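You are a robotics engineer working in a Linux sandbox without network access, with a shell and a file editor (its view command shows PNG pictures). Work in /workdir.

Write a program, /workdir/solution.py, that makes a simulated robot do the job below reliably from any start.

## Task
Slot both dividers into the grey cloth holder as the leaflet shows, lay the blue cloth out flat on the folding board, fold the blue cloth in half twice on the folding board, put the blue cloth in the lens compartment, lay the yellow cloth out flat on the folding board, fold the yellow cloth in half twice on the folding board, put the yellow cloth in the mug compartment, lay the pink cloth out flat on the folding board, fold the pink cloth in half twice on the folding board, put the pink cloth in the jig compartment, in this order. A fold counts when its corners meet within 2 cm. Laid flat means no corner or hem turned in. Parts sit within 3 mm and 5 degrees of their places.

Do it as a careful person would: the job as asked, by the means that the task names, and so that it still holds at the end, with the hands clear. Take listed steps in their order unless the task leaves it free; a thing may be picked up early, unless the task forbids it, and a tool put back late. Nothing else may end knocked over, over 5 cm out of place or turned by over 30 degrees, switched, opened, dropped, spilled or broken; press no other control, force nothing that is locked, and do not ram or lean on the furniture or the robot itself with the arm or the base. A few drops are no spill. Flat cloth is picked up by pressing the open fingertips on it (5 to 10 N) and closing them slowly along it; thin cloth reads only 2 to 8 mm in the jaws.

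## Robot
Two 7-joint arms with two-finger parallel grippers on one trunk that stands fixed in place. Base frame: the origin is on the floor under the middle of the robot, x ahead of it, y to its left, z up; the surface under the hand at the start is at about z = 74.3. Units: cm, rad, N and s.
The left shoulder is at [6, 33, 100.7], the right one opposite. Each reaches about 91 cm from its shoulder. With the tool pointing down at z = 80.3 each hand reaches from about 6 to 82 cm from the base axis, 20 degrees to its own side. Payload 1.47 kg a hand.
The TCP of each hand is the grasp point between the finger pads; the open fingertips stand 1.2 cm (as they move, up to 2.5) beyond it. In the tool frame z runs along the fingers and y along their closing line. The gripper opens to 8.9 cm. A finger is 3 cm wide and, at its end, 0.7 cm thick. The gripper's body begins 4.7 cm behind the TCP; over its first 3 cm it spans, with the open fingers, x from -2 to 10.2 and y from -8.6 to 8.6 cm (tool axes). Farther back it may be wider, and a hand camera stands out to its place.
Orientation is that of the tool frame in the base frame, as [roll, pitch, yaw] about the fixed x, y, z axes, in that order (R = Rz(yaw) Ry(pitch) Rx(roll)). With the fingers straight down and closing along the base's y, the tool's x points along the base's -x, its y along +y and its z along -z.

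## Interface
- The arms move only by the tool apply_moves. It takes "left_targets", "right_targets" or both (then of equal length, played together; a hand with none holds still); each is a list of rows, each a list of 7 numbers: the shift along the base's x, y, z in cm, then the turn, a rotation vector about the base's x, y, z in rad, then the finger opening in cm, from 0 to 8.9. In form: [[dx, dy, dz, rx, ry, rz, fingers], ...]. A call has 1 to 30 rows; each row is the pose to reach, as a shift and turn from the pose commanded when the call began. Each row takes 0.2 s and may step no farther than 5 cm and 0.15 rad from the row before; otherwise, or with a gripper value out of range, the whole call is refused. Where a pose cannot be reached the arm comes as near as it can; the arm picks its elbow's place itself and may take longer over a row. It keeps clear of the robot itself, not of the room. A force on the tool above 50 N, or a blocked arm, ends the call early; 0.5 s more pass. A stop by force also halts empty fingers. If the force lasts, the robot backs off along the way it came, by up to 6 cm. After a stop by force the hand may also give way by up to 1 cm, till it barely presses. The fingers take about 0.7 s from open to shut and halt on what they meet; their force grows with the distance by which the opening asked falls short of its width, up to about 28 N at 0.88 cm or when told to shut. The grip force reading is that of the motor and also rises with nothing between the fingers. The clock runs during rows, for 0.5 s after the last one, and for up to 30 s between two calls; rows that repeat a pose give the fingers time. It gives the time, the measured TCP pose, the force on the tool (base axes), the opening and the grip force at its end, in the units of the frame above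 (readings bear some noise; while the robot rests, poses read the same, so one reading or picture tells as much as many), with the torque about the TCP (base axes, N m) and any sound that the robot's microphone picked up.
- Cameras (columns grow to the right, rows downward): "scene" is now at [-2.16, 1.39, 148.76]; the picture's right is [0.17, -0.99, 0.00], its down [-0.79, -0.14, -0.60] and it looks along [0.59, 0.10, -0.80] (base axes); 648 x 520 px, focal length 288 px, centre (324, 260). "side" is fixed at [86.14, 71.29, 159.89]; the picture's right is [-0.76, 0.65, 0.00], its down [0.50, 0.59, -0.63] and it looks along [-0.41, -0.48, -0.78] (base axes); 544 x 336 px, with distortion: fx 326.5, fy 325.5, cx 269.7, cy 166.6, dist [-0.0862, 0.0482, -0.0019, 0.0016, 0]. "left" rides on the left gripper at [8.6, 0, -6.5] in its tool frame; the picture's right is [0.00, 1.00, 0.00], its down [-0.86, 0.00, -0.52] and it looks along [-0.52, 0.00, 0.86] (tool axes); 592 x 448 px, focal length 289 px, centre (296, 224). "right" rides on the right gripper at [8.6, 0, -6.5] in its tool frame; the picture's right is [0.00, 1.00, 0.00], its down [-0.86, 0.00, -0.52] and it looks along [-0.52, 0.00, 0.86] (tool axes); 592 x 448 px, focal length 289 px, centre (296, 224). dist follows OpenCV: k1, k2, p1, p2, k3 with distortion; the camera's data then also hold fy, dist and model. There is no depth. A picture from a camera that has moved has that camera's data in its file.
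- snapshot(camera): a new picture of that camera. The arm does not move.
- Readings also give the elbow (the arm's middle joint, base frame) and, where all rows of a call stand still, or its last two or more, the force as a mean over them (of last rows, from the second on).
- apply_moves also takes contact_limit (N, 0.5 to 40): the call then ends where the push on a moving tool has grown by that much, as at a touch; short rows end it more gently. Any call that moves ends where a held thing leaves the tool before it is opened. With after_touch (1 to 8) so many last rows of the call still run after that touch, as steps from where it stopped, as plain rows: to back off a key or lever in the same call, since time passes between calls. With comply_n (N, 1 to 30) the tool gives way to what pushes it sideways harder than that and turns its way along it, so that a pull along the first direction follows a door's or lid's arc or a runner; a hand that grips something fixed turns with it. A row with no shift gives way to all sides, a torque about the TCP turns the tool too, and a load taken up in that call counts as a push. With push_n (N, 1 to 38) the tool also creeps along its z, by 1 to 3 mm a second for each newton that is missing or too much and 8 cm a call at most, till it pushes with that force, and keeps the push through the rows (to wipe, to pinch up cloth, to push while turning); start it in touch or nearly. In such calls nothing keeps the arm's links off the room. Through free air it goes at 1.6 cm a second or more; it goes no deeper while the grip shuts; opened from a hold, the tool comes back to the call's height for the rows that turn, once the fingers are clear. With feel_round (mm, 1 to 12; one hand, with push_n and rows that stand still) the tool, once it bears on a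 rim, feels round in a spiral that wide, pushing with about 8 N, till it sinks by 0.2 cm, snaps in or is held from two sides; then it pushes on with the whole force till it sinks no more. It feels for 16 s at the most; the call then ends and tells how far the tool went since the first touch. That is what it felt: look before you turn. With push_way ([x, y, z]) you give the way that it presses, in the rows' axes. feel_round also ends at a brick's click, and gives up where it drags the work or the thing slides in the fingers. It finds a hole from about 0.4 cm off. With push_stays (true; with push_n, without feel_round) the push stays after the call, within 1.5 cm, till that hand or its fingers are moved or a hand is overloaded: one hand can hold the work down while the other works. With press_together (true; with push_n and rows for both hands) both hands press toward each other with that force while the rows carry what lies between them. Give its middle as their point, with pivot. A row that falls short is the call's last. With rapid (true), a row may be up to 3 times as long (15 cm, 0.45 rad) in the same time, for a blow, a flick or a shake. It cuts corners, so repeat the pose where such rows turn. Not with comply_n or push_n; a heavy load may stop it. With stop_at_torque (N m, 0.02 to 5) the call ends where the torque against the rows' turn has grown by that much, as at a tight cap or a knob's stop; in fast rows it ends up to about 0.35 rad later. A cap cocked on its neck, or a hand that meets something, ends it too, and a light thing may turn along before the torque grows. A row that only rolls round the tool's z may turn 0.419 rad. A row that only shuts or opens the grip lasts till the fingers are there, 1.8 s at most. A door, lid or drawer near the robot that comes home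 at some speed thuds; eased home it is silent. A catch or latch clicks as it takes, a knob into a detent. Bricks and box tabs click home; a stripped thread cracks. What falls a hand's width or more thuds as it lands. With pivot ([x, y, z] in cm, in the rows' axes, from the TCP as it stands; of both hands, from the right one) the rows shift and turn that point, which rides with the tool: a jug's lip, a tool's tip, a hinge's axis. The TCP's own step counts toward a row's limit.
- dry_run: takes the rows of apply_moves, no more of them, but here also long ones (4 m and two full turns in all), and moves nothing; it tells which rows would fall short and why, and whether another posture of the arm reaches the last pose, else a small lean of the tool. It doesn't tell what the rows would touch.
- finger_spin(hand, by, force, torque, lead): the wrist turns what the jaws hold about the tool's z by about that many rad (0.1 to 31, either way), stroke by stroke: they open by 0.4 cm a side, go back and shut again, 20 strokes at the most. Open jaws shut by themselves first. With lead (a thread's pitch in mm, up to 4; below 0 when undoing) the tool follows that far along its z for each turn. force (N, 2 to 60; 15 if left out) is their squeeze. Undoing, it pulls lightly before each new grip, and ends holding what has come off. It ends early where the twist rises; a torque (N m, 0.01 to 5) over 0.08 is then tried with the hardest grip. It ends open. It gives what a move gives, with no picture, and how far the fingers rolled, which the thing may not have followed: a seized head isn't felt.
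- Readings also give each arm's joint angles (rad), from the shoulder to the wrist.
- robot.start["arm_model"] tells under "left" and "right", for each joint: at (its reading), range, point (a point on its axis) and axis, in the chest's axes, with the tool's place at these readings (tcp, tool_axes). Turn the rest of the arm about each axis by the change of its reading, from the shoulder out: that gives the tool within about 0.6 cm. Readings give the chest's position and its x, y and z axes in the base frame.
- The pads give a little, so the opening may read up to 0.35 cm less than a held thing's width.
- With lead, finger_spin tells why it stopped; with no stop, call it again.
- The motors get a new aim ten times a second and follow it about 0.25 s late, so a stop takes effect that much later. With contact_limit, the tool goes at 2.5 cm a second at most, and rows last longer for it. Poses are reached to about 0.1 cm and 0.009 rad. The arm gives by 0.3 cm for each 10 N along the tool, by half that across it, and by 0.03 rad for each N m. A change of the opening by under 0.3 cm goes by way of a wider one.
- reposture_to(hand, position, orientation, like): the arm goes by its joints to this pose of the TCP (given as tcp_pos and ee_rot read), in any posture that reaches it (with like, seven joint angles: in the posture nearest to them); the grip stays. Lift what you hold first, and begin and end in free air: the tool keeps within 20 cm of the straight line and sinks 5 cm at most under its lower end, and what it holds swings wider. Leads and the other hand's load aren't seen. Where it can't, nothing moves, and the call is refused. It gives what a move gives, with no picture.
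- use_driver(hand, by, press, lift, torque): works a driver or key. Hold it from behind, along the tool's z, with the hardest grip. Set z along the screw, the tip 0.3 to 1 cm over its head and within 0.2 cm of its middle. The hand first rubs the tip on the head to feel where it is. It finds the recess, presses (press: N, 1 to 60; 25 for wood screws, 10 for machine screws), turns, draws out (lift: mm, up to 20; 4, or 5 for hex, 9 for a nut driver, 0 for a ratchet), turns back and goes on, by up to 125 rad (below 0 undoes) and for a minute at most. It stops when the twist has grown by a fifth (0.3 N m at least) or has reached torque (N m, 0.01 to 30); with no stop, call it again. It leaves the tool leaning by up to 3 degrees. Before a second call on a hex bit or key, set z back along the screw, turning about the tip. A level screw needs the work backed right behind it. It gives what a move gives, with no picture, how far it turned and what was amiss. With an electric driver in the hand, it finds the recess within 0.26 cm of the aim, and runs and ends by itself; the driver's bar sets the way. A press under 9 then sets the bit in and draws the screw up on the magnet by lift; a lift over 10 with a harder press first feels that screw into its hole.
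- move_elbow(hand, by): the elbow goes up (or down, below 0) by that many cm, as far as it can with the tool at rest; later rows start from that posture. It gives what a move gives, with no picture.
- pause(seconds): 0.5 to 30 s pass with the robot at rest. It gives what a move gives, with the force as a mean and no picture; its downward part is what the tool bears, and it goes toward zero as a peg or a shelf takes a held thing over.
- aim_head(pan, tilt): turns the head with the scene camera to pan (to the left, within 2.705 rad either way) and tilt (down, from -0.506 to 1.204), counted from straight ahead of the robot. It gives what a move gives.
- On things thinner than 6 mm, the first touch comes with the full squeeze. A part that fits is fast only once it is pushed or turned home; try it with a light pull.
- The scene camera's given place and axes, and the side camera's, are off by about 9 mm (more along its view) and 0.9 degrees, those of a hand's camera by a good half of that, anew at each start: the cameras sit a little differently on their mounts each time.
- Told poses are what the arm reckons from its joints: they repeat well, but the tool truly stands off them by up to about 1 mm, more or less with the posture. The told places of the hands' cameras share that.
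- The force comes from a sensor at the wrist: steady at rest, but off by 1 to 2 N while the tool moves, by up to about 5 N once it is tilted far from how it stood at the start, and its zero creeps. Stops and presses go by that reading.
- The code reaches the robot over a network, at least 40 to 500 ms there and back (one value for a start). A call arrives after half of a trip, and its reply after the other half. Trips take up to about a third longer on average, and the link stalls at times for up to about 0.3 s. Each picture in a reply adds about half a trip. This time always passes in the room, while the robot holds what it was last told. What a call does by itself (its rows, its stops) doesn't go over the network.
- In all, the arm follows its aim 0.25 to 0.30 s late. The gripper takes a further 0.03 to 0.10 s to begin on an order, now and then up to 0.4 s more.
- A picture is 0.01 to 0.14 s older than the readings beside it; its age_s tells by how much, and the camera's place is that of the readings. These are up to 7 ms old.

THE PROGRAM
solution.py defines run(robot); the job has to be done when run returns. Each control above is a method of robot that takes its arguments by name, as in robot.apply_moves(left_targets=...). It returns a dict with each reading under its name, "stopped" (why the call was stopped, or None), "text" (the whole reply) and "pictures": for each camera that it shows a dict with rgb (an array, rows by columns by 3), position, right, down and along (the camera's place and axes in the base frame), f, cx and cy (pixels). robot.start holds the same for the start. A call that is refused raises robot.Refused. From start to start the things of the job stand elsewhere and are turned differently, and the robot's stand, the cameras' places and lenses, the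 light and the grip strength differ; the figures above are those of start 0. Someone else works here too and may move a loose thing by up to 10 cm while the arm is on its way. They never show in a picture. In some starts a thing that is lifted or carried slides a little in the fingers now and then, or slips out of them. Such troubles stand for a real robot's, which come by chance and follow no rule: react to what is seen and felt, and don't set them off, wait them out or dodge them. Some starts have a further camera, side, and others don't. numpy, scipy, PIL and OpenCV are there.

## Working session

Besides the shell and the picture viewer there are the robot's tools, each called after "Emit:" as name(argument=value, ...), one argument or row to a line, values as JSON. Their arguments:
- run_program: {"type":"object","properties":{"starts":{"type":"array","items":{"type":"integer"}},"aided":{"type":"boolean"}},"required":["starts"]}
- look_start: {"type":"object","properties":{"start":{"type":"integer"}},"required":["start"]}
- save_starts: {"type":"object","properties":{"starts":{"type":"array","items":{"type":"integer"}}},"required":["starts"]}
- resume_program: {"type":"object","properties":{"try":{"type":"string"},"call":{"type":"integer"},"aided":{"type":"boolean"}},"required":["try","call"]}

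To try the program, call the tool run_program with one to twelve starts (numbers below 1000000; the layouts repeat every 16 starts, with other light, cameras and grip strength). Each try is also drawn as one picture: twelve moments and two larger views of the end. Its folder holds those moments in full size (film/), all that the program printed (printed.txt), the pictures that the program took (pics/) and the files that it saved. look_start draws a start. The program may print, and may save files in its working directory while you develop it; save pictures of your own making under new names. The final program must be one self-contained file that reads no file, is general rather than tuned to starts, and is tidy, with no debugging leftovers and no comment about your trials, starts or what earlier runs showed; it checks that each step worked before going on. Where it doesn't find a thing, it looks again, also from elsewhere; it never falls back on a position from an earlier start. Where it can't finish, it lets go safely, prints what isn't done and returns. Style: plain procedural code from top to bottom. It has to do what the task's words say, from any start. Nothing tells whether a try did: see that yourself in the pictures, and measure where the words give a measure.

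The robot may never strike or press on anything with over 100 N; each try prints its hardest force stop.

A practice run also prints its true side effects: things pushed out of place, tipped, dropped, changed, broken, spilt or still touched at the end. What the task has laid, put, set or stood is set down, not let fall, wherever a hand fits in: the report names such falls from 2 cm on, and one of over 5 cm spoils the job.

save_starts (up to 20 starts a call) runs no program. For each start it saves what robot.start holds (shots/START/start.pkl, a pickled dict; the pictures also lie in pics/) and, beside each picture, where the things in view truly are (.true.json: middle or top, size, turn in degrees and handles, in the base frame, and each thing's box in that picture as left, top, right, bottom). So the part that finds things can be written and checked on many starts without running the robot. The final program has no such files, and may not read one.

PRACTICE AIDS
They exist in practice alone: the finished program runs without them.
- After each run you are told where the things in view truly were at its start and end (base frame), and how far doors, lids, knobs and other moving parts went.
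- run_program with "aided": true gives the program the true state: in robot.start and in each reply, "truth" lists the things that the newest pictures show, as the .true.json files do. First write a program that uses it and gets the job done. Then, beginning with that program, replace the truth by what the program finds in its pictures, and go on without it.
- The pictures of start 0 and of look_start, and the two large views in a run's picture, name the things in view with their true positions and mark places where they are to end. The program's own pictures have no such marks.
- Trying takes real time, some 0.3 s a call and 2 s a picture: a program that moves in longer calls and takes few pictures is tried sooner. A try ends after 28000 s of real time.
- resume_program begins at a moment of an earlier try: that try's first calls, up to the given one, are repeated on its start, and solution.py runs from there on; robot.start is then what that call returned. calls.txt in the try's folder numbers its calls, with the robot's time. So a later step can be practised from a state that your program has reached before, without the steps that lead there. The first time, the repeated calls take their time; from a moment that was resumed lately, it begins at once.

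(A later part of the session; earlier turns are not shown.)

```bash
cd /workdir; cat src/20_camera.py src/30_survey.py
```

```text
# ---------------------------------------------------------------- seeing

def photo(job, camera):
    return dict(job["robot"].snapshot(camera=camera)["pictures"][camera], camera=camera)


def mounted(picture, mounts):
    """The picture with its camera's place and axes corrected for how it sits on its mount."""
    mount = mounts.get(picture["camera"], np.zeros(6))
    axes = np.column_stack([picture["right"], picture["down"], picture["along"]])
    return dict(picture, eye=picture["position"] + axes @ mount[:3],
                axes=axes @ Rotation.from_rotvec(mount[3:6]).as_matrix())


def look(job, camera):
    return mounted(photo(job, camera), job["mount"])


def project(view, points):
    local = (np.asarray(points, float) - view["eye"]) @ view["axes"]
    return local[..., :2] / np.maximum(local[..., 2:], 1e-3) * view["f"] + [view["cx"], view["cy"]] - 0.5


def rays(view, pixels):
    flat = (np.asarray(pixels, float) + 0.5 - [view["cx"], view["cy"]]) / view["f"]
    return np.concatenate([flat, np.ones_like(flat[..., :1])], axis=-1) @ view["axes"].T


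def on_level(view, pixels, z):
    way = rays(view, pixels)
    return view["eye"] + way * (z - view["eye"][2]) / way[..., 2:]


def in_picture(view, pixels, margin=2):
    size = np.array(view["rgb"].shape[1::-1])
    return np.all((pixels >= margin) & (pixels <= size - 1 - margin), axis=-1)


def level_grid(low, high, z, per_cm):
    """Points of a level rectangle, with x along the columns and y along the rows."""
    xs, ys = np.meshgrid(*(np.arange(a, b, 1 / per_cm) for a, b in zip(low, high)))
    return np.dstack([xs, ys, np.full_like(xs, z)])


def resample(view, image, points):
    """What an image of this view shows at a grid of points, and which of them it shows."""
    pixels = np.clip(project(view, points), -9, 9999).astype(np.float32)
    return cv2.remap(image, pixels[..., 0], pixels[..., 1], cv2.INTER_LINEAR), in_picture(view, pixels)


def viewing_pose(job, hand, target, height, yaw, slant):
    """A pose whose camera looks down on the target past the open fingers, as steeply as it can."""
    target = np.asarray(target, float)[:3]
    outward = heading(azimuth(job, hand, target))
    for more in np.arange(0, 0.8, 0.04):
        q = pose((0, 0), 0, yaw, 0.33 * heading(yaw) + slant + more * outward, WIDE)
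        axes = tool_axes(q)
        q[:3] = target - axes @ (height * np.array([-np.sin(0.33), 0, np.cos(0.33)]) + CAMERA_AT)
        if stretch(job, hand, q) < ARM_LENGTH - 3:
            break
    return q


def look_at(job, hand, target, height=34.0, yaw=None, slant=(0.0, 0.0)):
    ahead = azimuth(job, hand, target)
    yaw = ahead if yaw is None else wrapped(yaw, ahead)
    move(job, {hand: viewing_pose(job, hand, target, height, yaw, slant)}, hold=2)
    return look(job, hand)


def colourfulness(view, colour):
    """Per pixel, the saturation if the hue is that of the named colour, and else zero."""
    hue, spread = HUES[colour]
    hsv = cv2.cvtColor(cv2.GaussianBlur(view["rgb"].astype(np.float32), (0, 0), 0.7), cv2.COLOR_RGB2HSV)
    near = np.abs(wrapped(hsv[..., 0], hue, 360) - hue) < spread
    return hsv[..., 1] * near * (hsv[..., 2] > 20)


def patches(mask, least):
    """Outlines of a mask's patches of at least so many pixels, the largest first."""
    found = cv2.findContours(mask.astype(np.uint8), cv2.RETR_EXTERNAL, cv2.CHAIN_APPROX_NONE)[0]
    return sorted((c[:, 0] for c in found if cv2.contourArea(c) >= least), key=cv2.contourArea, reverse=True)


def middle_of(outline):
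    moments = cv2.moments(np.asarray(outline, np.float32))
    return np.array([moments["m10"], moments["m01"]]) / moments["m00"]


# ---------------------------------------------------------------- board and holder

def thin_lines(view):
    """Per pixel, how much brighter it is than a dark, grey ground close around it."""
    grey = cv2.GaussianBlur(view["rgb"].astype(np.float32).mean(axis=2), (0, 0), 0.7)
    ground = cv2.morphologyEx(grey, cv2.MORPH_OPEN, np.ones((7, 7)))
    return (grey - ground) / (ground + 10)


def find_board(view, z):
    """The folding board's frame, from its white grid, or None."""
    points = level_grid((5, -90), (100, 90), z, 4)
    lines, _ = resample(view, thin_lines(view), points)
    lines = cv2.GaussianBlur(np.minimum(lines, 0.12), (0, 0), 1.2)[::2, ::2]
    patch = level_grid((-20, -20), (20.1, 20.1), 0, 2)
    best, frame = 0.7, None
    for yaw in np.radians(np.arange(-44, 46, 2)):
        local = np.abs(into_frame(np.array([0, 0, 0, yaw]), patch.reshape(-1, 3))[:, :2])
        off = np.minimum(local, np.abs(local - GRID)).min(axis=1)
        inside = local.max(axis=1) < GRID + 1
        pattern = np.exp(-(off / 0.6) ** 2) * inside
        pattern = (pattern - pattern[inside].mean()) * inside
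        pattern = (pattern / pattern[pattern > 0].sum() / 0.04).reshape(patch.shape[:2])
        _, score, _, (i, j) = cv2.minMaxLoc(cv2.filter2D(lines, -1, pattern, borderType=cv2.BORDER_CONSTANT))
        if score > best:
            best, frame = score, np.append(points[2 * j, 2 * i], yaw)
    return frame


def board_crossings(view, frame):
    """The crossings of the board's white lines, as pairs of place on the board and pixel."""
    lines = thin_lines(view)
    across = np.arange(-0.9, 0.91, 0.03)
    along = np.concatenate([np.arange(-11.5, -1, 0.1), np.arange(1.1, 11.55, 0.1)])
    fitted = {}
    for axis, place in itertools.product((0, 1), (-GRID, 0, GRID)):
        local = np.zeros((len(along), len(across), 3))
        local[..., axis], local[..., 1 - axis] = np.meshgrid(place + across, along)
        strip, seen = resample(view, lines, from_frame(frame, local.reshape(-1, 3)).reshape(local.shape))
        strip = gaussian_filter1d(strip.reshape(-1, 7, len(across)).mean(axis=1), 2, axis=1)
        good = seen.reshape(len(strip), -1).all(axis=1) & (strip.max(axis=1) - np.median(strip, axis=1) > 0.06)
        weight = np.maximum(strip - 0.6 * strip.max(axis=1, keepdims=True), 0) + 1e-9
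        found, at = weight @ across / weight.sum(axis=1), along.reshape(-1, 7).mean(axis=1)
        for slack in (0.4, 0.15, 0.06, 0.06):
            if good.sum() < 17:
                break
            line = np.polyfit(at[good], found[good], 1)
            good &= np.abs(np.polyval(line, at) - found) < slack
        else:
            fitted[axis, place] = line + [0, place]
    pairs = []
    for x, y in itertools.product((-GRID, 0, GRID), repeat=2):
        if (0, x) in fitted and (1, y) in fitted:
            (a, b), (c, d) = fitted[0, x], fitted[1, y]
            crossing = np.append(np.linalg.solve([[1, -a], [-c, 1]], [b, d]), 0)
            pairs.append(((x, y, 0), project(view, from_frame(frame, crossing))))
    return pairs


def find_labels(view, z):
    """The middles of the coloured labels on the holder's floor that this view shows whole."""
    found = {}
    for colour in LABELS:
        for outline in patches(colourfulness(view, colour) > (0.42 if colour == "yellow" else 0.3), 60):
            if not in_picture(view, outline).all():
                continue
            hull = cv2.convexHull(on_level(view, outline, z)[:, :2].astype(np.float32))
            short, long = sorted(cv2.minAreaRect(hull)[1])
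            if abs(short - 4) < 0.9 and abs(long - 10) < 1 and cv2.contourArea(hull) > 0.85 * short * long:
                found[colour] = np.append(middle_of(hull), z)
    return found


def holder_frame(labels):
    """The holder's frame from two or three of its labels, or None if they do not fit it."""
    if len(labels) < 2:
        return None
    seen = np.array(list(labels.values()))
    own = np.array([LABELS[colour] for colour in labels])
    a, b = (own - own.mean(axis=0)) @ [1, 1j, 0], (seen - seen.mean(axis=0)) @ [1, 1j, 0]
    frame = np.array([0, 0, 0, np.angle(np.vdot(a, b))])
    frame[:3] = (seen - from_frame(frame, own)).mean(axis=0)
    return frame if np.abs(seen - from_frame(frame, own)).max() < 1.0 else None


def calibrate(job, sightings):
    """Fit both hand cameras' mounts and the frames of board and holder to all sightings."""
    def unpack(x):
        mounts = {"left": x[:6], "right": x[6:12]}
        return mounts, {"board": np.insert(x[12:15], 2, job["board"][2]), "holder": x[15:19]}

    def misfit(x):
        mounts, frames = unpack(x)
        errors = [x[:12] / np.tile([0.6, 0.6, 0.6, 0.012, 0.012, 0.012], 2) * 1.5]
        for picture, thing, pairs in sightings:
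            own, pixels = map(np.array, zip(*pairs))
            errors.append((project(mounted(picture, mounts), from_frame(frames[thing], own)) - pixels).ravel())
        return np.concatenate(errors)

    first = np.concatenate([np.zeros(12), job["board"][[0, 1, 3]], job["holder"]])
    fit = least_squares(misfit, first, loss="soft_l1", x_scale="jac")
    job["mount"], frames = unpack(fit.x)
    job.update(frames)
    return np.median(np.abs(fit.fun[12:]))


def parked(job, hand):
    """A pose that leaves the board to the other hand and in view of the head."""
    place = from_frame(job["board"], [-3, 36 * SIDE[hand], 30])
    return pose(place, place[2], azimuth(job, hand, place), opening=WIDE)


def park(job, hands=HANDS):
    ways = {h: parked(job, h) for h in hands}
    ways = {h: q for h, q in ways.items() if np.linalg.norm((q - job["pose"][h])[:3]) > 2}
    if ways:
        move(job, ways)
    for hand in hands:
        untwist(job, hand)


def head_search(job, finder):
    """What the finder makes of the head's picture, turning the head if need be, or None."""
    found = finder(look(job, "scene"))
    if found is None:
        first = job["reply"]["head pan, tilt"]
        for pan in (0.45, -0.45, 0.9, -0.9):
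            job["robot"].aim_head(pan=first[0] + pan, tilt=first[1])
            found = finder(look(job, "scene"))
            if found is not None:
                break
        job["robot"].aim_head(pan=first[0], tilt=first[1])
    return found


def hand_search(job, finder, places):
    """What the finder makes of a close look at one of these places, or None."""
    for place in places:
        hand = min(HANDS, key=lambda h: np.linalg.norm(parked(job, h)[:3] - place))
        park(job, [OTHER[hand]])
        found = finder(look_at(job, hand, place, 46))
        if found is not None:
            return found
    return None


def locate_board(job):
    def finder(view):
        return find_board(view, WORK_LEVEL)

    for _ in range(3):
        job["board"] = head_search(job, finder)
        if job["board"] is not None:
            return
        move(job, {h: changed(job["pose"][h], by=(0, 15 * SIDE[h], 0)) for h in HANDS})
    raise Unfinished("the folding board is not to be seen")


def locate_holder(job):
    def finder(view):
        return holder_frame(find_labels(view, job["board"][2]))

    job["holder"] = head_search(job, finder)
    if job["holder"] is None:
        job["holder"] = hand_search(job, finder, from_frame(job["board"], [[0, y, 0] for y in (-35, -50, 35)]))
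    if job["holder"] is None:
        raise Unfinished("the cloth holder is not to be seen")


def views_round(job, hand, frame, height):
    """Looks at a place from both sides with the hand turned alike, and from above with it turned."""
    ahead = azimuth(job, hand, frame)
    for swing, aside in ((-1.3, 0), (0, -12), (0, 12), (1.3, 0)):
        target = frame[:3] + np.append(aside * heading(ahead + np.pi / 2), 0)
        yield look_at(job, hand, target, height, ahead + swing, -0.1 * heading(ahead + swing))


def front_edge(job, pictures):
    """Where the table ends in front of the board: the place along the board's x at which the brightness jumps."""
    local = level_grid((-28, -14), (-BOARD / 2 - 0.7, 14), -BOARD_THICK, 10)
    points = from_frame(job["board"], local.reshape(-1, 3)).reshape(local.shape)
    jumps = 0
    for picture in pictures:
        grey, seen = resample(mounted(picture, job["mount"]), picture["rgb"].astype(np.float32).mean(axis=2), points)
        jumps += (np.diff(grey, axis=1) * (seen[:, 1:] & seen[:, :-1])).sum(axis=0)
    return local[0, np.abs(gaussian_filter1d(jumps, 1)).argmax(), 0] + 0.05


def survey(job):
    """Find board and holder, feel the board's height and calibrate the hand cameras on them."""
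    locate_board(job)
    park(job)
    locate_holder(job)
    sightings = []
    job["level"] = {}
    for hand in HANDS:
        park(job, [OTHER[hand]])
        for view in views_round(job, hand, job["board"], 38):
            seen = find_board(view, job["board"][2])
            if seen is not None and np.linalg.norm(seen - job["board"]) < 7:
                job["board"] = seen
                sightings.append((view, "board", board_crossings(view, seen)))
        move(job, {hand: within_reach(job, hand, pose(job["board"], job["board"][2] + 3, job["pose"][hand][3] - 0.7))})
        touch_down(job, hand, job["board"][2] - 3, step=0.45)
        job["level"][hand] = job["pose"][hand][2]
        rise(job, [hand], job["level"][hand] + 15)
    for view in views_round(job, "right", job["holder"], 30):
        labels = find_labels(view, job["holder"][2])
        sightings.append((view, "holder", [(LABELS[c], project(view, labels[c])) for c in labels]))
    job["board"][2] = np.mean(list(job["level"].values()))
    job["table"] = job["board"][2] - BOARD_THICK
    if calibrate(job, [s for s in sightings if s[2]]) > 2:
        raise Unfinished("the views of board and holder do not agree")
    job["front"] = front_edge(job, [picture for picture, thing, _ in sightings if thing == "board"])
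```

```bash
cd /workdir; cat src/40_dividers.py src/45_outline.py
```

```text
# ---------------------------------------------------------------- dividers

def find_divider(view, colour, z, slack):
    """The middle and yaw of a divider's top edge, if it is seen whole near this height, or None."""
    points = level_grid(view["eye"][:2] - (40, 95), view["eye"][:2] + 95, z, 3)
    strength = colourfulness(view, colour) / (0.55 if colour == "orange" else 0.3)
    strength = cv2.morphologyEx(strength, cv2.MORPH_CLOSE, np.ones((5, 5)))
    for outline in patches(resample(view, strength, points)[0] > 1, 100):
        rough = points[outline[:, 1], outline[:, 0], :2]
        short, long = sorted(cv2.minAreaRect(rough.astype(np.float32))[1])
        if short > 8 or abs(long - DIVIDER_LENGTH) > slack + 3:
            continue
        fine = level_grid(rough.min(axis=0) - 1, rough.max(axis=0) + 1, z, 20)
        outline = patches(resample(view, strength, fine)[0] > 1, 0)[0]
        edge = fine[outline[:, 1], outline[:, 0], :2] - view["eye"][:2]
        along = np.linalg.svd(edge - edge.mean(axis=0), full_matrices=False)[2][0]
        away = np.array([-along[1], along[0]])
        away *= np.sign(edge.mean(axis=0) @ away)
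        u, v = edge @ along, edge @ away
        far = (v > v.mean()) & (np.abs(u - u.mean()) < 13)
        for limit in (0.4, 0.2, 0.1):
            line = np.polyfit(u[far], v[far], 1)
            off = np.abs(np.polyval(line, u) - v)
            far = off < max(limit * slack, np.percentile(off, 5))
        ends = u[off < 0.4 * slack]
        if far.sum() < 400 or abs(np.ptp(ends) - DIVIDER_LENGTH) > slack:
            continue
        mid = (ends.min() + ends.max()) / 2
        middle = view["eye"][:2] + mid * along + (np.polyval(line, mid) - DIVIDER_THICK / 2) * away
        return np.array([*middle, z, bearing(along + line[0] * away)])
    return None


def divider_view(job, hand, frame):
    """A close look at a divider, from a little before its face."""
    facing = wrapped(frame[3] + np.pi / 2, azimuth(job, hand, frame), np.pi)
    return look_at(job, hand, frame[:3] - np.append(5 * heading(facing), 0), 30, facing, 0.17 * heading(facing))


def edge_grip(top, yaw, offset, lean, pitch=0.0):
    """The pose that holds an upright divider by its top edge, some way back from its middle."""
    along = np.append(heading(yaw), 0)
    axes = Rotation.from_rotvec(pitch * along).as_matrix() @ tool_axes(pose(top, 0, yaw, lean * along))
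    return pose_of(top[:3] - offset * along - [0, 0, 2.6 - lean], axes, yaw, 0)


def plan_divider(job, frame, seat):
    """Hand, grip and seated pose for a divider, with the hand as upright as its reach allows."""
    def comfortable(hand, q):
        return 21 < stretch(job, hand, q) < ARM_LENGTH - 1.2 and abs(q[3] - azimuth(job, hand, q)) < 2.5

    def yaws(hand, place):
        ahead = azimuth(job, hand, place)
        return sorted((wrapped(place[3] + flip, ahead) for flip in (0, np.pi)), key=lambda yaw: abs(yaw - ahead))

    holds = itertools.product(HANDS, (3.5, 5, 6.5, 8, 9.5), np.arange(0, 0.61, 0.1), np.arange(-8, 9) * 0.03)
    for hand, offset, lean, pitch in sorted(holds, key=lambda h: 3 * SIDE[h[0]] + h[1] / 6 + 2 * h[2] + 90 * h[3] ** 2):
        pairs = itertools.product(yaws(hand, frame), yaws(hand, seat))
        for yaw, seat_yaw in sorted(pairs, key=lambda pair: round(abs(pair[0] - pair[1]) / 1.5)):
            grip, seated = edge_grip(frame, yaw, offset, lean, pitch), edge_grip(seat, seat_yaw, offset, lean)
            if comfortable(hand, grip) and comfortable(hand, dipped(seated, seat, DIP, 0)):
                return hand, grip, seated
    raise Unfinished("it stands out of reach")


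def holds_divider(job, hand):
    return abs(job["reply"][hand + "_opening"] - DIVIDER_THICK) < 0.25


def dipped(q, seat, tilt, depth):
    """A seated pose, raised and tipped so that the divider's near end is this deep under the rim."""
    along = np.append(heading(q[3]), 0)
    corner = seat[:3] - DIVIDER_LENGTH / 2 * along - [0, 0, DIVIDER_HEIGHT]
    turn = Rotation.from_rotvec(tilt * np.cross(along, [0, 0, 1]))
    tip = corner + turn.apply(q[:3] - corner) + [0, 0, DIVIDER_HEIGHT - depth]
    return pose_of(tip, turn.as_matrix() @ tool_axes(q), q[3], 0)


def fetch_divider(job, hand, grip, seated, seat):
    """Pick the divider up and bring it over its slots. True if it is still held there."""
    park(job, [OTHER[hand]])
    ready = changed(grip, opening=2.4)
    move(job, {hand: [changed(ready, by=(*-4 * heading(azimuth(job, hand, grip)), 11)), changed(ready, by=(0, 0, 4))]})
    if not move(job, {hand: ready}, step=1, contact_limit=6):
        return False
    set_fingers(job, [hand], 0, 3)
    if not holds_divider(job, hand):
        return False
    move(job, {hand: changed(grip, by=(0, 0, 2.5))}, step=0.8)
    along = heading(seated[3])
    offset, lean = (seat - seated[:4])[:2] @ along, seated[4:6] @ along
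    over = [edge_grip(seat + [0, 0, 6.5, 0], yaw, offset, lean) for yaw in np.linspace(grip[3], seated[3], 6)]
    move(job, {hand: [changed(grip, z=over[0][2]), *over]}, step=3.5)
    return holds_divider(job, hand)


def pitching_torque(job, hand):
    """The torque on the hand that would turn a held divider in its own plane."""
    return np.array(job["reply"][hand + "_ft_torque"]) @ tool_axes(job["pose"][hand])[:, 1]


def insert_divider(job, hand, seated, seat):
    """Dip the near end into its slot, keep it against the wall and lower the far end into the other."""
    back = -np.append(heading(seated[3]), 0)
    first = changed(dipped(seated, seat, DIP, 1.1), by=-0.3 * back)
    move(job, {hand: changed(first, by=(0, 0, 2.2))}, step=0.7, hold=2)
    free = pitching_torque(job, hand)
    move(job, {hand: first}, step=0.5, hold=2)
    if abs(pitching_torque(job, hand) - free) > 0.24:
        return False
    if move(job, {hand: changed(first, by=1.2 * back)}, step=0.06, contact_limit=3):
        return False
    shift = (job["pose"][hand] - first)[:3] @ back - 0.3
    level = changed(dipped(seated, seat, 0, 1.3), by=(shift + 0.12) * back)
    move(job, {hand: level}, step=0.2, turn=0.012, push_n=3, push_way=back.tolist())
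    level = changed(job["pose"][hand], by=-0.06 * back)
    move(job, {hand: changed(level, z=seated[2] - 0.3)}, step=0.3, comply_n=1.5, contact_limit=12)
    return holds_divider(job, hand) and job["pose"][hand][2] < seated[2] + 0.9


def let_divider_go(job, hand):
    set_fingers(job, [hand], 2.4, 3)
    rise(job, [hand], job["pose"][hand][2] + 4, step=1.5)


def stand_on_board(job, hand, seated, seat):
    """Stand the held divider on the folding board, from where it can be picked up anew."""
    along = heading(seated[3])
    offset, lean = (seat - seated[:4])[:2] @ along, seated[4:6] @ along
    yaw = wrapped(job["board"][3] + np.pi / 2, azimuth(job, hand, job["board"]), np.pi)
    rise(job, [hand], seated[2] + 9, step=0.8)
    way = [edge_grip(seat + [0, 0, 9, 0], a, offset, lean) for a in np.linspace(seated[3], yaw, 6)]
    stood = edge_grip(job["board"] + [0, 0, DIVIDER_HEIGHT, 0], yaw, offset, lean)
    move(job, {hand: [*way, changed(stood, by=(0, 0, 9)), changed(stood, by=(0, 0, 3))]})
    touch_down(job, hand, stood[2] - 1, force=9)


def pressed_home(job, seat):
    """Press on both ends of a divider. True if they are both level with the holder's rim."""
    yaw = wrapped(seat[3] + np.pi / 2, azimuth(job, "right", seat), np.pi)
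    rise(job, ["right"], seat[2] + 6)
    for end in (-13, 13):
        over = within_reach(job, "right", pose(seat[:2] + end * heading(seat[3]), seat[2] + 6, yaw))
        move(job, {"right": [over, changed(over, z=seat[2] + 1.2)]})
        top = touch_down(job, "right", seat[2] - 0.7, force=8)
        rise(job, ["right"], seat[2] + 6)
        if top is None or top > seat[2] + 0.38:
            return False
    return True


def sits_in_slots(job, colour, seat):
    frame = find_divider(divider_view(job, "right", seat), colour, seat[2], 1.5)
    if frame is None:
        return False
    askew = abs(wrapped(frame[3] - seat[3], 0, np.pi)) * DIVIDER_LENGTH / 2
    return abs(into_frame(seat, frame[:3])[1]) + askew < 0.55 and pressed_home(job, frame)


def locate_divider(job, colour):
    """Where a divider stands, from a close look, or None."""
    top = job["board"][2] + DIVIDER_HEIGHT

    def finder(view):
        return find_divider(view, colour, top, 5)

    park(job)
    frame = head_search(job, finder)
    if frame is None:
        places = from_frame(job["board"], [[16, 0, 0], [16, -20, 0], [16, 20, 0]])
        frame = hand_search(job, finder, [*places, job["holder"][:3]])
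    for _ in range(3):
        if frame is None:
            break
        view = divider_view(job, "right", frame)
        close = find_divider(view, colour, top, 1.5)
        if close is not None and np.linalg.norm((close - frame)[:2]) < 5:
            return close
        frame = finder(view)
    return None


def slot_divider(job, colour):
    home = job["holder"] + [0, 0, 0, SLOTS[colour]]
    home[2] = job["level"]["right"] + HOLDER_FLOOR + DIVIDER_HEIGHT
    for aside, askew in ((0, 0), (0, 0), (0, 1), (0, -1), (1, 0), (-1, 0), (0, 0), (0, 0)):
        frame = locate_divider(job, colour)
        if frame is None:
            continue
        seat = home + [*0.25 * aside * heading(home[3] + np.pi / 2), 0, 0.015 * askew]
        hand, grip, seated = plan_divider(job, frame, seat)
        inserted = fetch_divider(job, hand, grip, seated, seat) and insert_divider(job, hand, seated, seat)
        if not inserted and holds_divider(job, hand):
            stand_on_board(job, hand, seated, seat)
        let_divider_go(job, hand)
        rise(job, [hand], home[2] + 8)
        if inserted:
            park(job, ["left"])
            if sits_in_slots(job, colour, seat):
                return
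    raise Unfinished("it would not go into its slots")


# ---------------------------------------------------------------- the shape of a cloth

def cross(a, b):
    return a[..., 0] * b[..., 1] - a[..., 1] * b[..., 0]


def area_of(outline):
    return cross(outline, np.roll(outline, -1, axis=0)).sum() / 2


def depth_in(outline, point):
    """How far a point lies inside an outline; below zero outside."""
    return cv2.pointPolygonTest(outline.astype(np.float32), (float(point[0]), float(point[1])), True)


def cloth_share(view, colour):
    """Per pixel, the part of it that is covered by something of the cloth's colour."""
    sure = colourfulness(view, colour) > (0.45 if colour == "yellow" else 0.25)
    sure = cv2.morphologyEx(sure.astype(np.uint8), cv2.MORPH_OPEN, np.ones((3, 3)))
    tint = cv2.GaussianBlur(view["rgb"].astype(np.float32), (0, 0), 0.6) @ np.float32(TINTS[colour])
    inner, outer = cv2.erode(sure, np.ones((5, 5))), 1 - cv2.dilate(sure, np.ones((7, 7)))
    high, low = (cv2.GaussianBlur(tint * part, (0, 0), 2.5) / (cv2.GaussianBlur(np.float32(part), (0, 0), 2.5) + 1e-4)
                 for part in (inner, outer))
    share = np.clip((tint - low) / np.maximum(high - low, 12), 0, 1)
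    return np.where(inner | outer, inner, share).astype(np.float32)


def evenly_spaced(outline):
    """The outline, smoothed, running anticlockwise, with a point every millimetre."""
    outline = gaussian_filter1d(outline[::int(np.sign(area_of(outline)))], 1.5, axis=0, mode="wrap")
    closed = np.vstack([outline, outline[:1]])
    run = np.append(0, np.cumsum(np.linalg.norm(np.diff(closed, axis=0), axis=1)))
    return np.transpose([np.interp(np.arange(0, run[-1], 0.1), run, c) for c in closed.T])


def cloth_outline(view, colour, z):
    """The outline of the cloth as if it lay at this height, or None. Labels and table legs are too slim for it."""
    share = cloth_share(view, colour)
    points = level_grid((5, -110), (110, 100), z, 2)
    covered = (resample(view, share, points)[0] > 0.5).astype(np.uint8)
    depth = cv2.distanceTransform(covered, cv2.DIST_L2, 5) / 2
    if depth.max() < 3.3:
        return None
    parts = cv2.connectedComponents(covered)[1]
    rough = points[(parts == parts.flat[depth.argmax()]) & (depth > 2.2), :2]
    fine = level_grid(rough.min(axis=0) - 8, rough.max(axis=0) + 8, z, 10)
    outline = patches(resample(view, share, fine)[0] > 0.5, 0)[0]
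    return evenly_spaced(fine[outline[:, 1], outline[:, 0], :2])


def fitted_line(points):
    """A point on the best line through these points, its direction along them, and their scatter."""
    middle = points.mean(axis=0)
    way = np.linalg.svd(points - middle, full_matrices=False)[2][0]
    way *= np.sign((points[-1] - points[0]) @ way)
    return middle, way, np.std(cross(points - middle, way))


def stretch_of(outline, first, last):
    return outline.take(range(first, last if last > first else last + len(outline)), axis=0, mode="wrap")


def corners_of(outline):
    """The outline's corners in turn. Their flaw is 0 if sharp and square, and about 1 if doubtful."""
    before, after = outline - np.roll(outline, 25, axis=0), np.roll(outline, -25, axis=0) - outline
    bend = gaussian_filter1d(np.arctan2(cross(before, after), (before * after).sum(axis=1)), 2, mode="wrap")
    found = []
    for i in np.flatnonzero((bend > 0.5) & (bend == maximum_filter1d(bend, 51, mode="wrap"))):
        a, into, rough_a = fitted_line(stretch_of(outline, i - 55, i - 10))
        b, out, rough_b = fitted_line(stretch_of(outline, i + 10, i + 55))
        place = a + into * cross(b - a, out) / max(cross(into, out), 0.3)
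        blunt = np.linalg.norm(stretch_of(outline, i - 15, i + 15) - place, axis=1).min()
        askew = np.arctan2(cross(into, out), into @ out) - np.pi / 2
        flaw = np.linalg.norm([askew / 0.6, blunt / 1.2, rough_a / 0.35, rough_b / 0.35])
        found.append({"index": i, "place": place if blunt < 0.7 else outline[i], "flaw": min(flaw, 1.5)})
    return found


def edges_of(outline):
    """The long stretches between two corners, with a flaw that is low for a whole edge of the cloth."""
    found = []
    for first, last in itertools.permutations(corners_of(outline), 2):
        chord = last["place"] - first["place"]
        between = stretch_of(outline, first["index"], last["index"])
        bulge = np.abs(cross(between - first["place"], unit(chord))).max()
        spare = np.linalg.norm(chord) - CLOTH
        misfit = spare / 1.5 if spare > 0 else min(-spare / 5, 0.7 - spare / 15)
        if HANDS_APART + 3 < np.linalg.norm(chord) and bulge < 6:
            found.append({"ends": (first["place"], last["place"]), "span": np.linalg.norm(chord),
                          "length": min(max(len(between) / 10, CLOTH + spare), CLOTH + spare + 2, CLOTH),
                          "flaw": np.linalg.norm([first["flaw"], last["flaw"], bulge / 3, misfit])})
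    return found


def quadrangle(outline):
    """The four-sided figure that fits an outline: its corners, anticlockwise."""
    box = cv2.boxPoints(cv2.minAreaRect(outline.astype(np.float32)))
    ends = sorted(np.linalg.norm(outline - corner, axis=1).argmin() for corner in box)
    sides = [stretch_of(outline, first, last) for first, last in zip(ends, np.roll(ends, -1))]
    found = []
    for before, after in zip(sides[-1:] + sides[:-1], sides):
        (a, into, _), (b, out, _) = fitted_line(before[-70:][:62]), fitted_line(after[:70][-62:])
        found.append(a + into * cross(b - a, out) / max(cross(into, out), 0.3))
    return np.array(found)


def side_lengths(figure):
    return np.linalg.norm(np.roll(figure, -1, axis=0) - figure, axis=1)


def fills(outline, sides, slack):
    """True if the outline is that of a rectangle with these two sides, or one that is shorter by up to the slack."""
    figure = quadrangle(outline)
    missing = max(-depth_in(outline, corner) for corner in figure)
    spare = np.sort(side_lengths(figure)) - np.repeat(sorted(sides), 2)
    return (area_of(outline) > np.prod(np.subtract(sides, 0.58 * slack)) and missing < slack / 2
            and -slack < spare.min() and spare.max() < slack / 2)


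def lies_flat(outline, leeway=0.0):
    """True if the outline is that of the whole cloth, with no corner or hem turned in."""
    box = cv2.boxPoints(cv2.minAreaRect(outline.astype(np.float32)))
    diagonals = [unit(corner - box.mean(axis=0)) for corner in box]
    tips = np.array([outline[(outline @ way).argmax()] for way in diagonals])
    blunt = max(np.ptp(cross(outline[(tip - outline) @ way < 1], way)) for tip, way in zip(tips, diagonals))
    return (area_of(outline) > (0.925 - 0.02 * leeway) * CLOTH ** 2 and blunt < 3.4 + 0.6 * leeway
            and side_lengths(tips).min() > CLOTH - 2.1 - 0.7 * leeway)


def lies_double(outline):
    """True if the outline is that of a cloth folded along its weave rather than crumpled."""
    short, long = sorted(cv2.minAreaRect(outline.astype(np.float32))[1])
    return short < 0.64 * CLOTH and area_of(outline) > 0.8 * short * long
```

```bash
cd /workdir; cat src/50_cloth.py
```

```text
# ---------------------------------------------------------------- finding and gripping cloth

V = {"wipe": 8, "trail": 0.8, "again": 1, "force": 3, "share3": 0.7, "pivot": 0.2, "pat3": 1, "slant": 0.785, "bite": 5.2, "inset": 2, "high": 1.2, "share2": 0.7, "roll2": -0.4, "depth3": 2.5}  #D


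def on_board(job, xy):
    """Board coordinates of a point or of points."""
    return (np.asarray(xy)[..., :2] - job["board"][:2]) @ np.column_stack(
        [heading(job["board"][3]), heading(job["board"][3] + np.pi / 2)])


def board_point(job, x, y):
    return from_frame(job["board"], [x, y, 0])[:2]


def holder_gap(job, xy):
    """How far a point lies outside the holder."""
    return np.abs(into_frame(job["holder"], [*xy[:2], 0])[:2]).max() - HOLDER / 2


def ground(job, xy):
    """The height of the board or the table at a point."""
    return job["board"][2] if np.abs(on_board(job, xy)).max() < BOARD / 2 + 1 else job["table"]


def nearer_hand(job, xy):
    """The hand on whose side of the board a point lies; on the board, the one that reaches it better."""
    aside = on_board(job, xy)[1]
    if abs(aside) > BOARD / 2:
        return "left" if aside > 0 else "right"
    return min(HANDS, key=lambda h: abs(np.linalg.norm(xy[:2] - job["shoulder"][h][:2]) - 47))


def seen_whole(view, outline, z):
    """True if neither the picture's border nor the open fingers cut the outline."""
    pixels = project(view, np.column_stack([outline, np.full(len(outline), z)]))
    aside, low = ((pixels - [view["cx"], view["cy"]]) / view["f"]).T
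    return in_picture(view, pixels, 4).all() and not np.any((low > 0.13) & (np.abs(aside) > 0.3))


def find_cloth(job, colour, place=None, height=46.0, above=0.2):
    """The cloth's outline, from a close look at where it should be, or else wherever it is."""
    z = job["board"][2] + above

    def finder(view):
        return cloth_outline(view, colour, z)

    for _ in range(5):
        if place is None:
            park(job)
            outline = head_search(job, finder)
            if outline is None:
                outline = hand_search(job, finder, from_frame(job["board"], SEARCH_PLACES))
            if outline is None:
                break
        else:
            hand = nearer_hand(job, place)
            park(job, [OTHER[hand]])
            view = look_at(job, hand, [*place, z], height)
            untwist(job, hand)
            outline = finder(view)
            if outline is not None and seen_whole(view, outline, z):
                others = (cloth_outline(view, other, z) for other in LABELS if other != colour)
                job["others"] = [other for other in others if other is not None]
                return outline
            height = min(height + 6, 58)
        place = None if outline is None else (outline.min(axis=0) + outline.max(axis=0)) / 2
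    raise Unfinished("it is not to be seen")


def still_there(job, hand, colour, outline):
    """True if the cloth round the waiting hand lies as the outline says."""
    view = look(job, hand)
    q = job["pose"][hand]
    middle = q[:2] + heading(q[3])
    points = level_grid(middle - 6, middle + 6, job["board"][2] + 0.4, 1)
    share, seen = resample(view, cloth_share(view, colour), points)
    seen &= project(view, points)[..., 1] < view["cy"] + 0.1 * view["f"]
    depths = np.array([depth_in(outline, point) for point in points[seen]])
    return np.sum(((share[seen] > 0.5) != (depths > 0)) & (np.abs(depths) > 1.0)) < 5


def leaning_along(job, hand, q):
    """The pose, leaning as far as the arm needs, but so that both fingertips stay at one height."""
    way = heading(q[3]) * np.sign(np.cos(q[3] - azimuth(job, hand, q)))
    leant = [changed(q, lean=q[4:6] + lean * way) for lean in np.arange(0, 0.3, 0.03)]
    return next((p for p in leant if stretch(job, hand, p) < ARM_LENGTH - 1.2), None)


def reaching(job, hand, q):
    leant = leaning_along(job, hand, q)
    return within_reach(job, hand, q) if leant is None else leant


def work_fingers(job, hand, openings, drift, force):
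    """Go through these openings while pressing down; the hand shifts by the drift for each cm that they grow."""
    rows = [[*(w - job["opening"][hand]) * np.append(drift, 0), 0, 0, 0, w] for w in openings]
    send(job, {hand: rows}, push_n=force, push_way=DOWN)


def holds_cloth(job, hands):
    return all(0.02 < job["reply"][h + "_opening"] < 2.2 for h in hands)


def hover(job, grips):
    """Bring the open hands over their grips."""
    return move(job, {h: reaching(job, h, changed(q, by=(0, 0, 10))) for h, q in grips.items()}, hold=1)


def pinch(job, hand, grip, drift):
    """Press the open fingers on the cloth and shut them. True if they then hold some."""
    above = 4.5 if holder_gap(job, grip) > 2 else 8
    if not move(job, {hand: changed(reaching(job, hand, grip), by=(0, 0, above))}):
        return False
    touch_down(job, hand, grip[2] - 1.0, step=0.4)
    work_fingers(job, hand, [grip[6]] * 3 + list(np.arange(grip[6] - 0.5, -0.1, -0.5)), drift, 5.5)
    return holds_cloth(job, [hand])


def holding_pose(job, hand, xy, z, yaw, lean):
    """The shut pose whose lowest point is at this height."""
    q = reaching(job, hand, pose(xy, z, yaw, lean))
    return changed(q, by=(0, 0, np.abs(tool_axes(q)[2, :2]) @ (FINGER / 2, 0.7)))


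def let_cloth_go(job, hands, opening=4.5):
    """Open the fingers just clear of what is under them and take the hands up."""
    rise(job, hands, job["board"][2] + 0.8)
    move(job, {h: changed(commanded(job, h), opening=max(opening, job["opening"][h])) for h in hands}, hold=3)
    clear_cloth(job, hands)


def clear_cloth(job, hands):
    rise(job, hands, job["board"][2] + 5, step=1.5)
    rise(job, hands, job["board"][2] + 11)


def slide(job, ways):
    """Press the fingertips on the cloth at their first poses and slide it along through the others."""
    ways = {h: [reaching(job, h, q) for q in way] for h, way in ways.items()}
    park(job, [h for h in HANDS if h not in ways])
    if hover(job, {h: way[0] for h, way in ways.items()}) and move(
            job, {h: changed(way[0], by=(0, 0, 2.5)) for h, way in ways.items()}):
        for hand, way in ways.items():
            touch_down(job, hand, way[0][2] - 1.8, force=4, step=0.4)
        ways = {h: [changed(q, z=job["pose"][h][2]) for q in way[:1] * 3 + way] for h, way in ways.items()}
        move(job, ways, step=1.0, turn=0.1, hold=1, push_n=6, push_way=DOWN)
    clear_cloth(job, ways)


def shove(job, point, along, goal, turn):
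    """Slide and turn the cloth under one hand, with its open fingertips one behind the other along a direction."""
    hand = nearer_hand(job, goal)
    yaw = wrapped(along + np.pi / 2, azimuth(job, hand, goal) - turn / 2, np.pi)
    first = pose(point, job["board"][2], yaw, opening=8.5)
    slide(job, {hand: [first, changed(first, xy=goal, yaw=yaw + turn)]})


def room_on(job, outline, direction):
    """How far one can go from the middle of the cloth while staying well on it and on the board."""
    middle = middle_of(outline)
    return next(r for r in np.arange(0, BOARD, 0.5) if depth_in(outline, middle + r * direction) < 2.5
                or np.abs(on_board(job, middle + r * direction)).max() > BOARD / 2 - 1.5)


def swivel(job, outline, turn):
    """Turn the cloth and bring it to the middle of the board, under both hands if there is room for them."""
    centre, parts = job["board"][:2], int(abs(turn) / 1.9) + 1
    turn /= parts
    for _ in range(parts):
        middle = middle_of(outline)
        yaws = job["board"][3] - turn / 2 + (0.95 - abs(turn) / 2) * np.linspace(-1, 1, 7)
        yaw = max(yaws, key=lambda a: sum(room_on(job, outline, outer_side(h, a)) for h in HANDS))
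        room = {h: min(room_on(job, outline, outer_side(h, yaw)), 12) for h in HANDS}
        if sum(room.values()) < HANDS_APART + 2:
            shove(job, middle, yaw + np.pi / 2, centre, turn)
        else:
            slide(job, {h: [pose(middle + t * (centre - middle) + room[h] * outer_side(h, yaw + t * turn),
                                 job["board"][2], yaw + t * turn) for t in np.linspace(0, 1, 13)] for h in HANDS})
        outline = centre + (outline - middle) @ np.array([heading(turn), heading(turn + np.pi / 2)])


# ---------------------------------------------------------------- laying a cloth out

def grab(job, hand, colour, outline, point):
    """Pinch a crumpled cloth along the weave, just inside a corner of its outline. True if it is held."""
    inward = bearing(outline[np.linalg.norm(outline - point, axis=1) < 7].mean(axis=0) * 0.9 + middle_of(outline) * 0.1 - point)
    along, across = heading(inward + V["slant"]), heading(inward - V["slant"])
    xy = point + (V["bite"] - 2.2) * along + V["inset"] * across
    grip = pose(xy, ground(job, xy), wrapped(bearing(along) + np.pi / 2, azimuth(job, hand, xy), np.pi), opening=4.4)
    park(job, [OTHER[hand]])
    if hover(job, {hand: grip}) and pinch(job, hand, grip, (0, 0)):
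        snap(job, [hand], "grab"); mark(job, colour, "pinched")  #D
        return True
    let_cloth_go(job, [hand])
    return False


def drag(job, hand, way, turn):
    """Pull the held cloth along points (x, y, height) of the board, turning the hand, and smooth the pinch out."""
    yaws = job["pose"][hand][3] + turn * np.minimum(np.linspace(0, 1.5, len(way)), 1)
    points = from_frame(job["board"], way)
    if move(job, {hand: [reaching(job, hand, pose(p, p[2], yaw)) for p, yaw in zip(points, yaws)]}, step=2.2):
        closing = outer_side(hand, yaws[-1])
        touch_down(job, hand, job["table"] - 0.3)
        work_fingers(job, hand, [0.7] * 3 + list(np.arange(0.7, 5, 0.35)) + [4.5],
                     closing * np.sign(closing @ (points[-1] - points[-2])[:2]) / 2, 5)
    let_cloth_go(job, [hand])


def apart_from_others(job, point):
    """How far a point is from the other cloths, including what may be hidden of them."""
    return min((-depth_in(cv2.convexHull(o.astype(np.float32)), point) for o in job["others"]), default=99.0)


def leading_point(job, outline, towards, attempt):
    """A point of the outline by which to pull the cloth that way: a corner if there is one, away from other cloths."""
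    middle = middle_of(outline)
    choice = [(c["place"], c["flaw"]) for c in corners_of(outline)] + [(point, 1.7) for point in outline[::25]]
    costs = [flaw - 2.5 * unit(point - middle) @ unit(towards) + max(9 - apart_from_others(job, point), 0) / 2
             for point, flaw in choice]
    return choice[np.argsort(costs)[attempt // 2 % 3]][0]


def fetch_cloth(job, colour, outline, attempt):
    """Drag a cloth from the table on to the board, which also pulls it open."""
    middle = middle_of(outline)
    hand = nearer_hand(job, middle)
    side, high = SIDE[hand], V["high"]
    point = leading_point(job, outline, heading(job["board"][3] - side * 2.0), attempt)
    if grab(job, hand, colour, outline, point):
        x, y = on_board(job, job["pose"][hand])
        way = [(x, y - side, 1.2), (min(x, 6), min(y * side - 4, 18) * side, high), (7, 10 * side, high),
               (7, 4 * side, high), (-1, -4 * side, (high + 1.2) / 2), (-7.5, -10.5 * side, 1.1)]
        drag(job, hand, way, wrapped(job["board"][3] - side * 2.36 - bearing(point - middle)))


def pull_open(job, colour, outline, attempt):
    """Draw a corner of a bunched cloth out as far as the board allows, having made room for that."""
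    middle = middle_of(outline)
    point = leading_point(job, outline, heading(2.4 * attempt), 0)
    way = on_board(job, point) - on_board(job, middle)
    end = 12 * way / np.abs(way).max()
    shift = board_point(job, *-0.45 * end) - middle
    shove(job, middle, bearing(point - middle), middle + shift, 0)
    hand = nearer_hand(job, job["board"])
    if grab(job, hand, colour, outline + shift, point + shift):
        start = on_board(job, job["pose"][hand])
        drag(job, hand, [(*start, 3), (*(start + end) / 2, 6), (*end, 1.2)], 0)


def wall_gap(job, xy):
    """How far a point is from the holder's walls and dividers."""
    local = np.abs(into_frame(job["holder"], [*xy, 0])[:2])
    return max(holder_gap(job, xy), min(*local, *HOLDER / 2 - local))


def shake_out(job, outline, height):
    """Lift a folded cloth by its top layer, so that it falls open, and lay it on the board towards the robot."""
    middle = middle_of(outline)
    choice = [middle + share * (point - middle) for point in outline[::40] for share in (0, 0.3, 0.6)]
    xy = max(choice, key=lambda p: min(wall_gap(job, p), 6) + min(depth_in(outline, p), 2.5) + 0.01 * on_board(job, p)[0]
             - 0.01 * abs(on_board(job, p)[1] - on_board(job, middle)[1]))
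    hand = nearer_hand(job, xy)
    yaw = max(job["holder"][3] + np.array([0, np.pi / 2]),
              key=lambda a: min(wall_gap(job, xy + 3 * outer_side(h, a)) for h in HANDS))
    grip = pose(xy, ground(job, xy), wrapped(yaw, azimuth(job, hand, xy), np.pi), opening=4.5)
    park(job, [OTHER[hand]])
    if hover(job, {hand: grip}) and pinch(job, hand, grip, (0, 0)):
        x, y = on_board(job, xy)
        top = [(x - 2, y, height * 0.7), (x - 8, y, height)] if height < HANG else [(x, y, height + 5), (10, 0, height + 5), (10, 0, height - 3)]
        drag(job, hand, top + [(-13, 0, 1.5)], 0)
    else:
        let_cloth_go(job, [hand])


def hem_grips(job, ends):
    """Both hands' grips at the ends of a hem, and how far apart they are once shut.

    The fingers close along the hem, or aslant as far as it takes to keep the hands apart."""
    span, inward = np.linalg.norm(ends[1] - ends[0]), bearing(ends[1] - ends[0]) + np.pi / 2
    along = np.clip((span - HANDS_APART) / 2, INSET, BITE)
    across = np.sqrt(BITE ** 2 + INSET ** 2 - along ** 2)
    slant = np.pi / 2 * (BITE - along) / (BITE - INSET)
    grips = {}
    for hand, corner in zip(("right", "left"), ends):
        yaw = wrapped(inward + np.pi, job["board"][3]) + SIDE[hand] * slant
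        xy = corner + across * heading(inward) + along * heading(inward + SIDE[hand] * np.pi / 2)
        grips[hand] = pose(xy + 2 * outer_side(hand, yaw), ground(job, xy), yaw, opening=4.0)
    return grips, span - 2 * along


def outer_side(hand, yaw):
    """The direction from the inner finger to the outer one, of a hand that holds a hem."""
    return heading(yaw + SIDE[hand] * np.pi / 2)


def take_hem(job, colour, outline, grips):
    """Pinch the cloth with each hand, the inner finger staying put. Unless both hold it, it is let go."""
    if not (hover(job, grips) and all(still_there(job, h, colour, outline) for h in HANDS)):
        return False
    for hand, grip in grips.items():
        for _ in range(2):
            if pinch(job, hand, grip, outer_side(hand, grip[3]) / 2):
                break
            rise(job, [hand], grip[2] + 5.5)
    if holds_cloth(job, HANDS):
        mark(job, colour, "pinched")
        return True
    let_cloth_go(job, HANDS)
    return False


def draw_out(job, apart, course):
    """Lift the hem that the hands hold, set it square across the board and take it along a course of (x, height)."""
    outward = np.mean([job["pose"][h][3] for h in HANDS])
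    ways = {}
    for hand in HANDS:
        q = job["pose"][hand]
        points = from_frame(job["board"], [(x, SIDE[hand] * apart / 2, z) for x, z in course])
        way = [changed(q, by=-6 * heading(outward), z=job["board"][2] + 12)]
        way += [pose(p, p[2], q[3] + job["board"][3] - outward) for p in points]
        ways[hand] = [reaching(job, hand, p) for p in way]
    if not move(job, ways, step=2.2):
        move(job, {h: ways[h][-1:] for h in HANDS}, step=2.2)


def pull_pleat(job, hand, first):
    """Open the fingers on the cloth, the inner one staying put, and ease off so that it doesn't snap back."""
    openings = [first] * 3 + list(np.arange(first, 4.65, 0.35)) + [4.6, 4.2]
    work_fingers(job, hand, openings, outer_side(hand, job["pose"][hand][3]) / 2, V["force"])


def lay_hem(job, middle, yaw, apart, height):
    """Set the pinches down with their flaps trailing outward. In turn one hand pins the cloth, the other flattens it."""
    course = (0, 1.5, 2.5, 1.5), (0, 0.3, 1.4, 0.7), (V["trail"], 0, 0.5, 0.4), (0, 0, 0.35, 0.4)
    for inward, back, above, step in course:
        places = {h: middle + (apart / 2 - inward) * outer_side(h, yaw) - back * heading(yaw) for h in HANDS}
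        yaws = {h: job["pose"][h][3] + yaw - np.mean([job["pose"][g][3] for g in HANDS]) for h in HANDS}
        move(job, {h: holding_pose(job, h, places[h], job["board"][2] + height + above, yaws[h],
                                   -0.03 * outer_side(h, yaws[h])) for h in HANDS}, step=step)
    mark(job, DBG["colour"], "held")  #D
    for hand in HANDS:
        touch_down(job, hand, job["table"] - 0.3)
    for hand in HANDS:
        set_fingers(job, [OTHER[hand]], job["opening"][OTHER[hand]], 3, push_n=9, push_way=DOWN, push_stays=True)
        pull_pleat(job, hand, 0.7)
        mark(job, DBG["colour"], "pull " + hand)  #D
        if height and V["again"]:
            lifted = changed(job["pose"][hand], by=(0, 0, 1.6))
            closer = changed(lifted, by=-0.8 * outer_side(hand, lifted[3]), opening=2.6)
            move(job, {hand: [lifted, lifted, closer, closer, changed(closer, by=(0, 0, -1.3))]}, step=0.8)
            touch_down(job, hand, job["table"] - 0.3, force=2)
            pull_pleat(job, hand, 2.6)
    mark(job, DBG["colour"], "open")  #D
    clear_cloth(job, HANDS)


def spread(job, apart):
    """Let the held cloth hang, wipe its lower end up over the table's edge and draw it out flat over the board."""
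    front, end = job["front"], CLOTH / 2 - 3
    draw_out(job, apart, [(-6, HANG + 5), (front + 0.5, HANG + 4), (front + 0.5, HANG - V["wipe"]), (front + 7, HANG - V["wipe"]),
                          (front + 13, HANG - 6), (end - 5, 6)])
    lay_hem(job, board_point(job, end, 0), job["board"][3], apart, 0)


def turn_to_far_side(job, edge):
    """The turn of the cloth that would make this edge its far one."""
    return wrapped(job["board"][3] + np.pi / 2 - bearing(edge["ends"][1] - edge["ends"][0]))


def in_both_hands_reach(job, edge):
    corners = on_board(job, edge["ends"])
    return (abs(turn_to_far_side(job, edge)) < 0.75 and np.abs(corners[:, 0]).max() < BOARD / 2 + 1
            and min(apart_from_others(job, corner) for corner in edge["ends"]) > 2
            and min(holder_gap(job, corner) for corner in edge["ends"]) > 3)


def lay_out(job, colour, place):
    """Work on the cloth till it lies flat and square on the board. Its outline then."""
    spreads, turned, near_misses = 0, False, 0
    for attempt in range(20):
        outline = find_cloth(job, colour, place)
        place, middle, flat = job["board"][:2], middle_of(outline), lies_flat(outline, min(near_misses / 4, 1))
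        near_misses += lies_flat(outline, 1)
        favour = 3 if flat else 0.7 if turned else (0.2, 0.1, -1)[min(spreads, 2)]
        edge = min(edges_of(outline), default=None,
                   key=lambda e: e["flaw"] + 0.05 * abs(turn_to_far_side(job, e)) - favour * in_both_hands_reach(job, e))
        turned = False
        if np.abs(on_board(job, middle)).max() > BOARD / 2 and holder_gap(job, middle) > 2:
            mark(job, colour, "fetch")  #D
            fetch_cloth(job, colour, outline, attempt)
        elif holder_gap(job, middle) <= 2 or lies_double(outline) and attempt % 4 != 3:
            mark(job, colour, "unfold")  #D
            shake_out(job, outline, HANG + 3)
        elif edge is None:
            mark(job, colour, "pull")  #D
            pull_open(job, colour, outline, attempt)
        elif not in_both_hands_reach(job, edge) or flat and np.abs(on_board(job, outline)).max() > BOARD / 2:
            mark(job, colour, "turn%.1f" % turn_to_far_side(job, edge))  #D
            swivel(job, outline, turn_to_far_side(job, edge))
            spreads, turned = 0, True
        elif flat:
            mark(job, colour, "end")  #D
            return outline
        else:
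            mark(job, colour, "spread")  #D
            grips, apart = hem_grips(job, edge["ends"])
            if take_hem(job, colour, outline, grips):
                spread(job, apart + edge["length"] - edge["span"] - 0.4)
            spreads += 1
    raise Unfinished("it would not lie flat")
```

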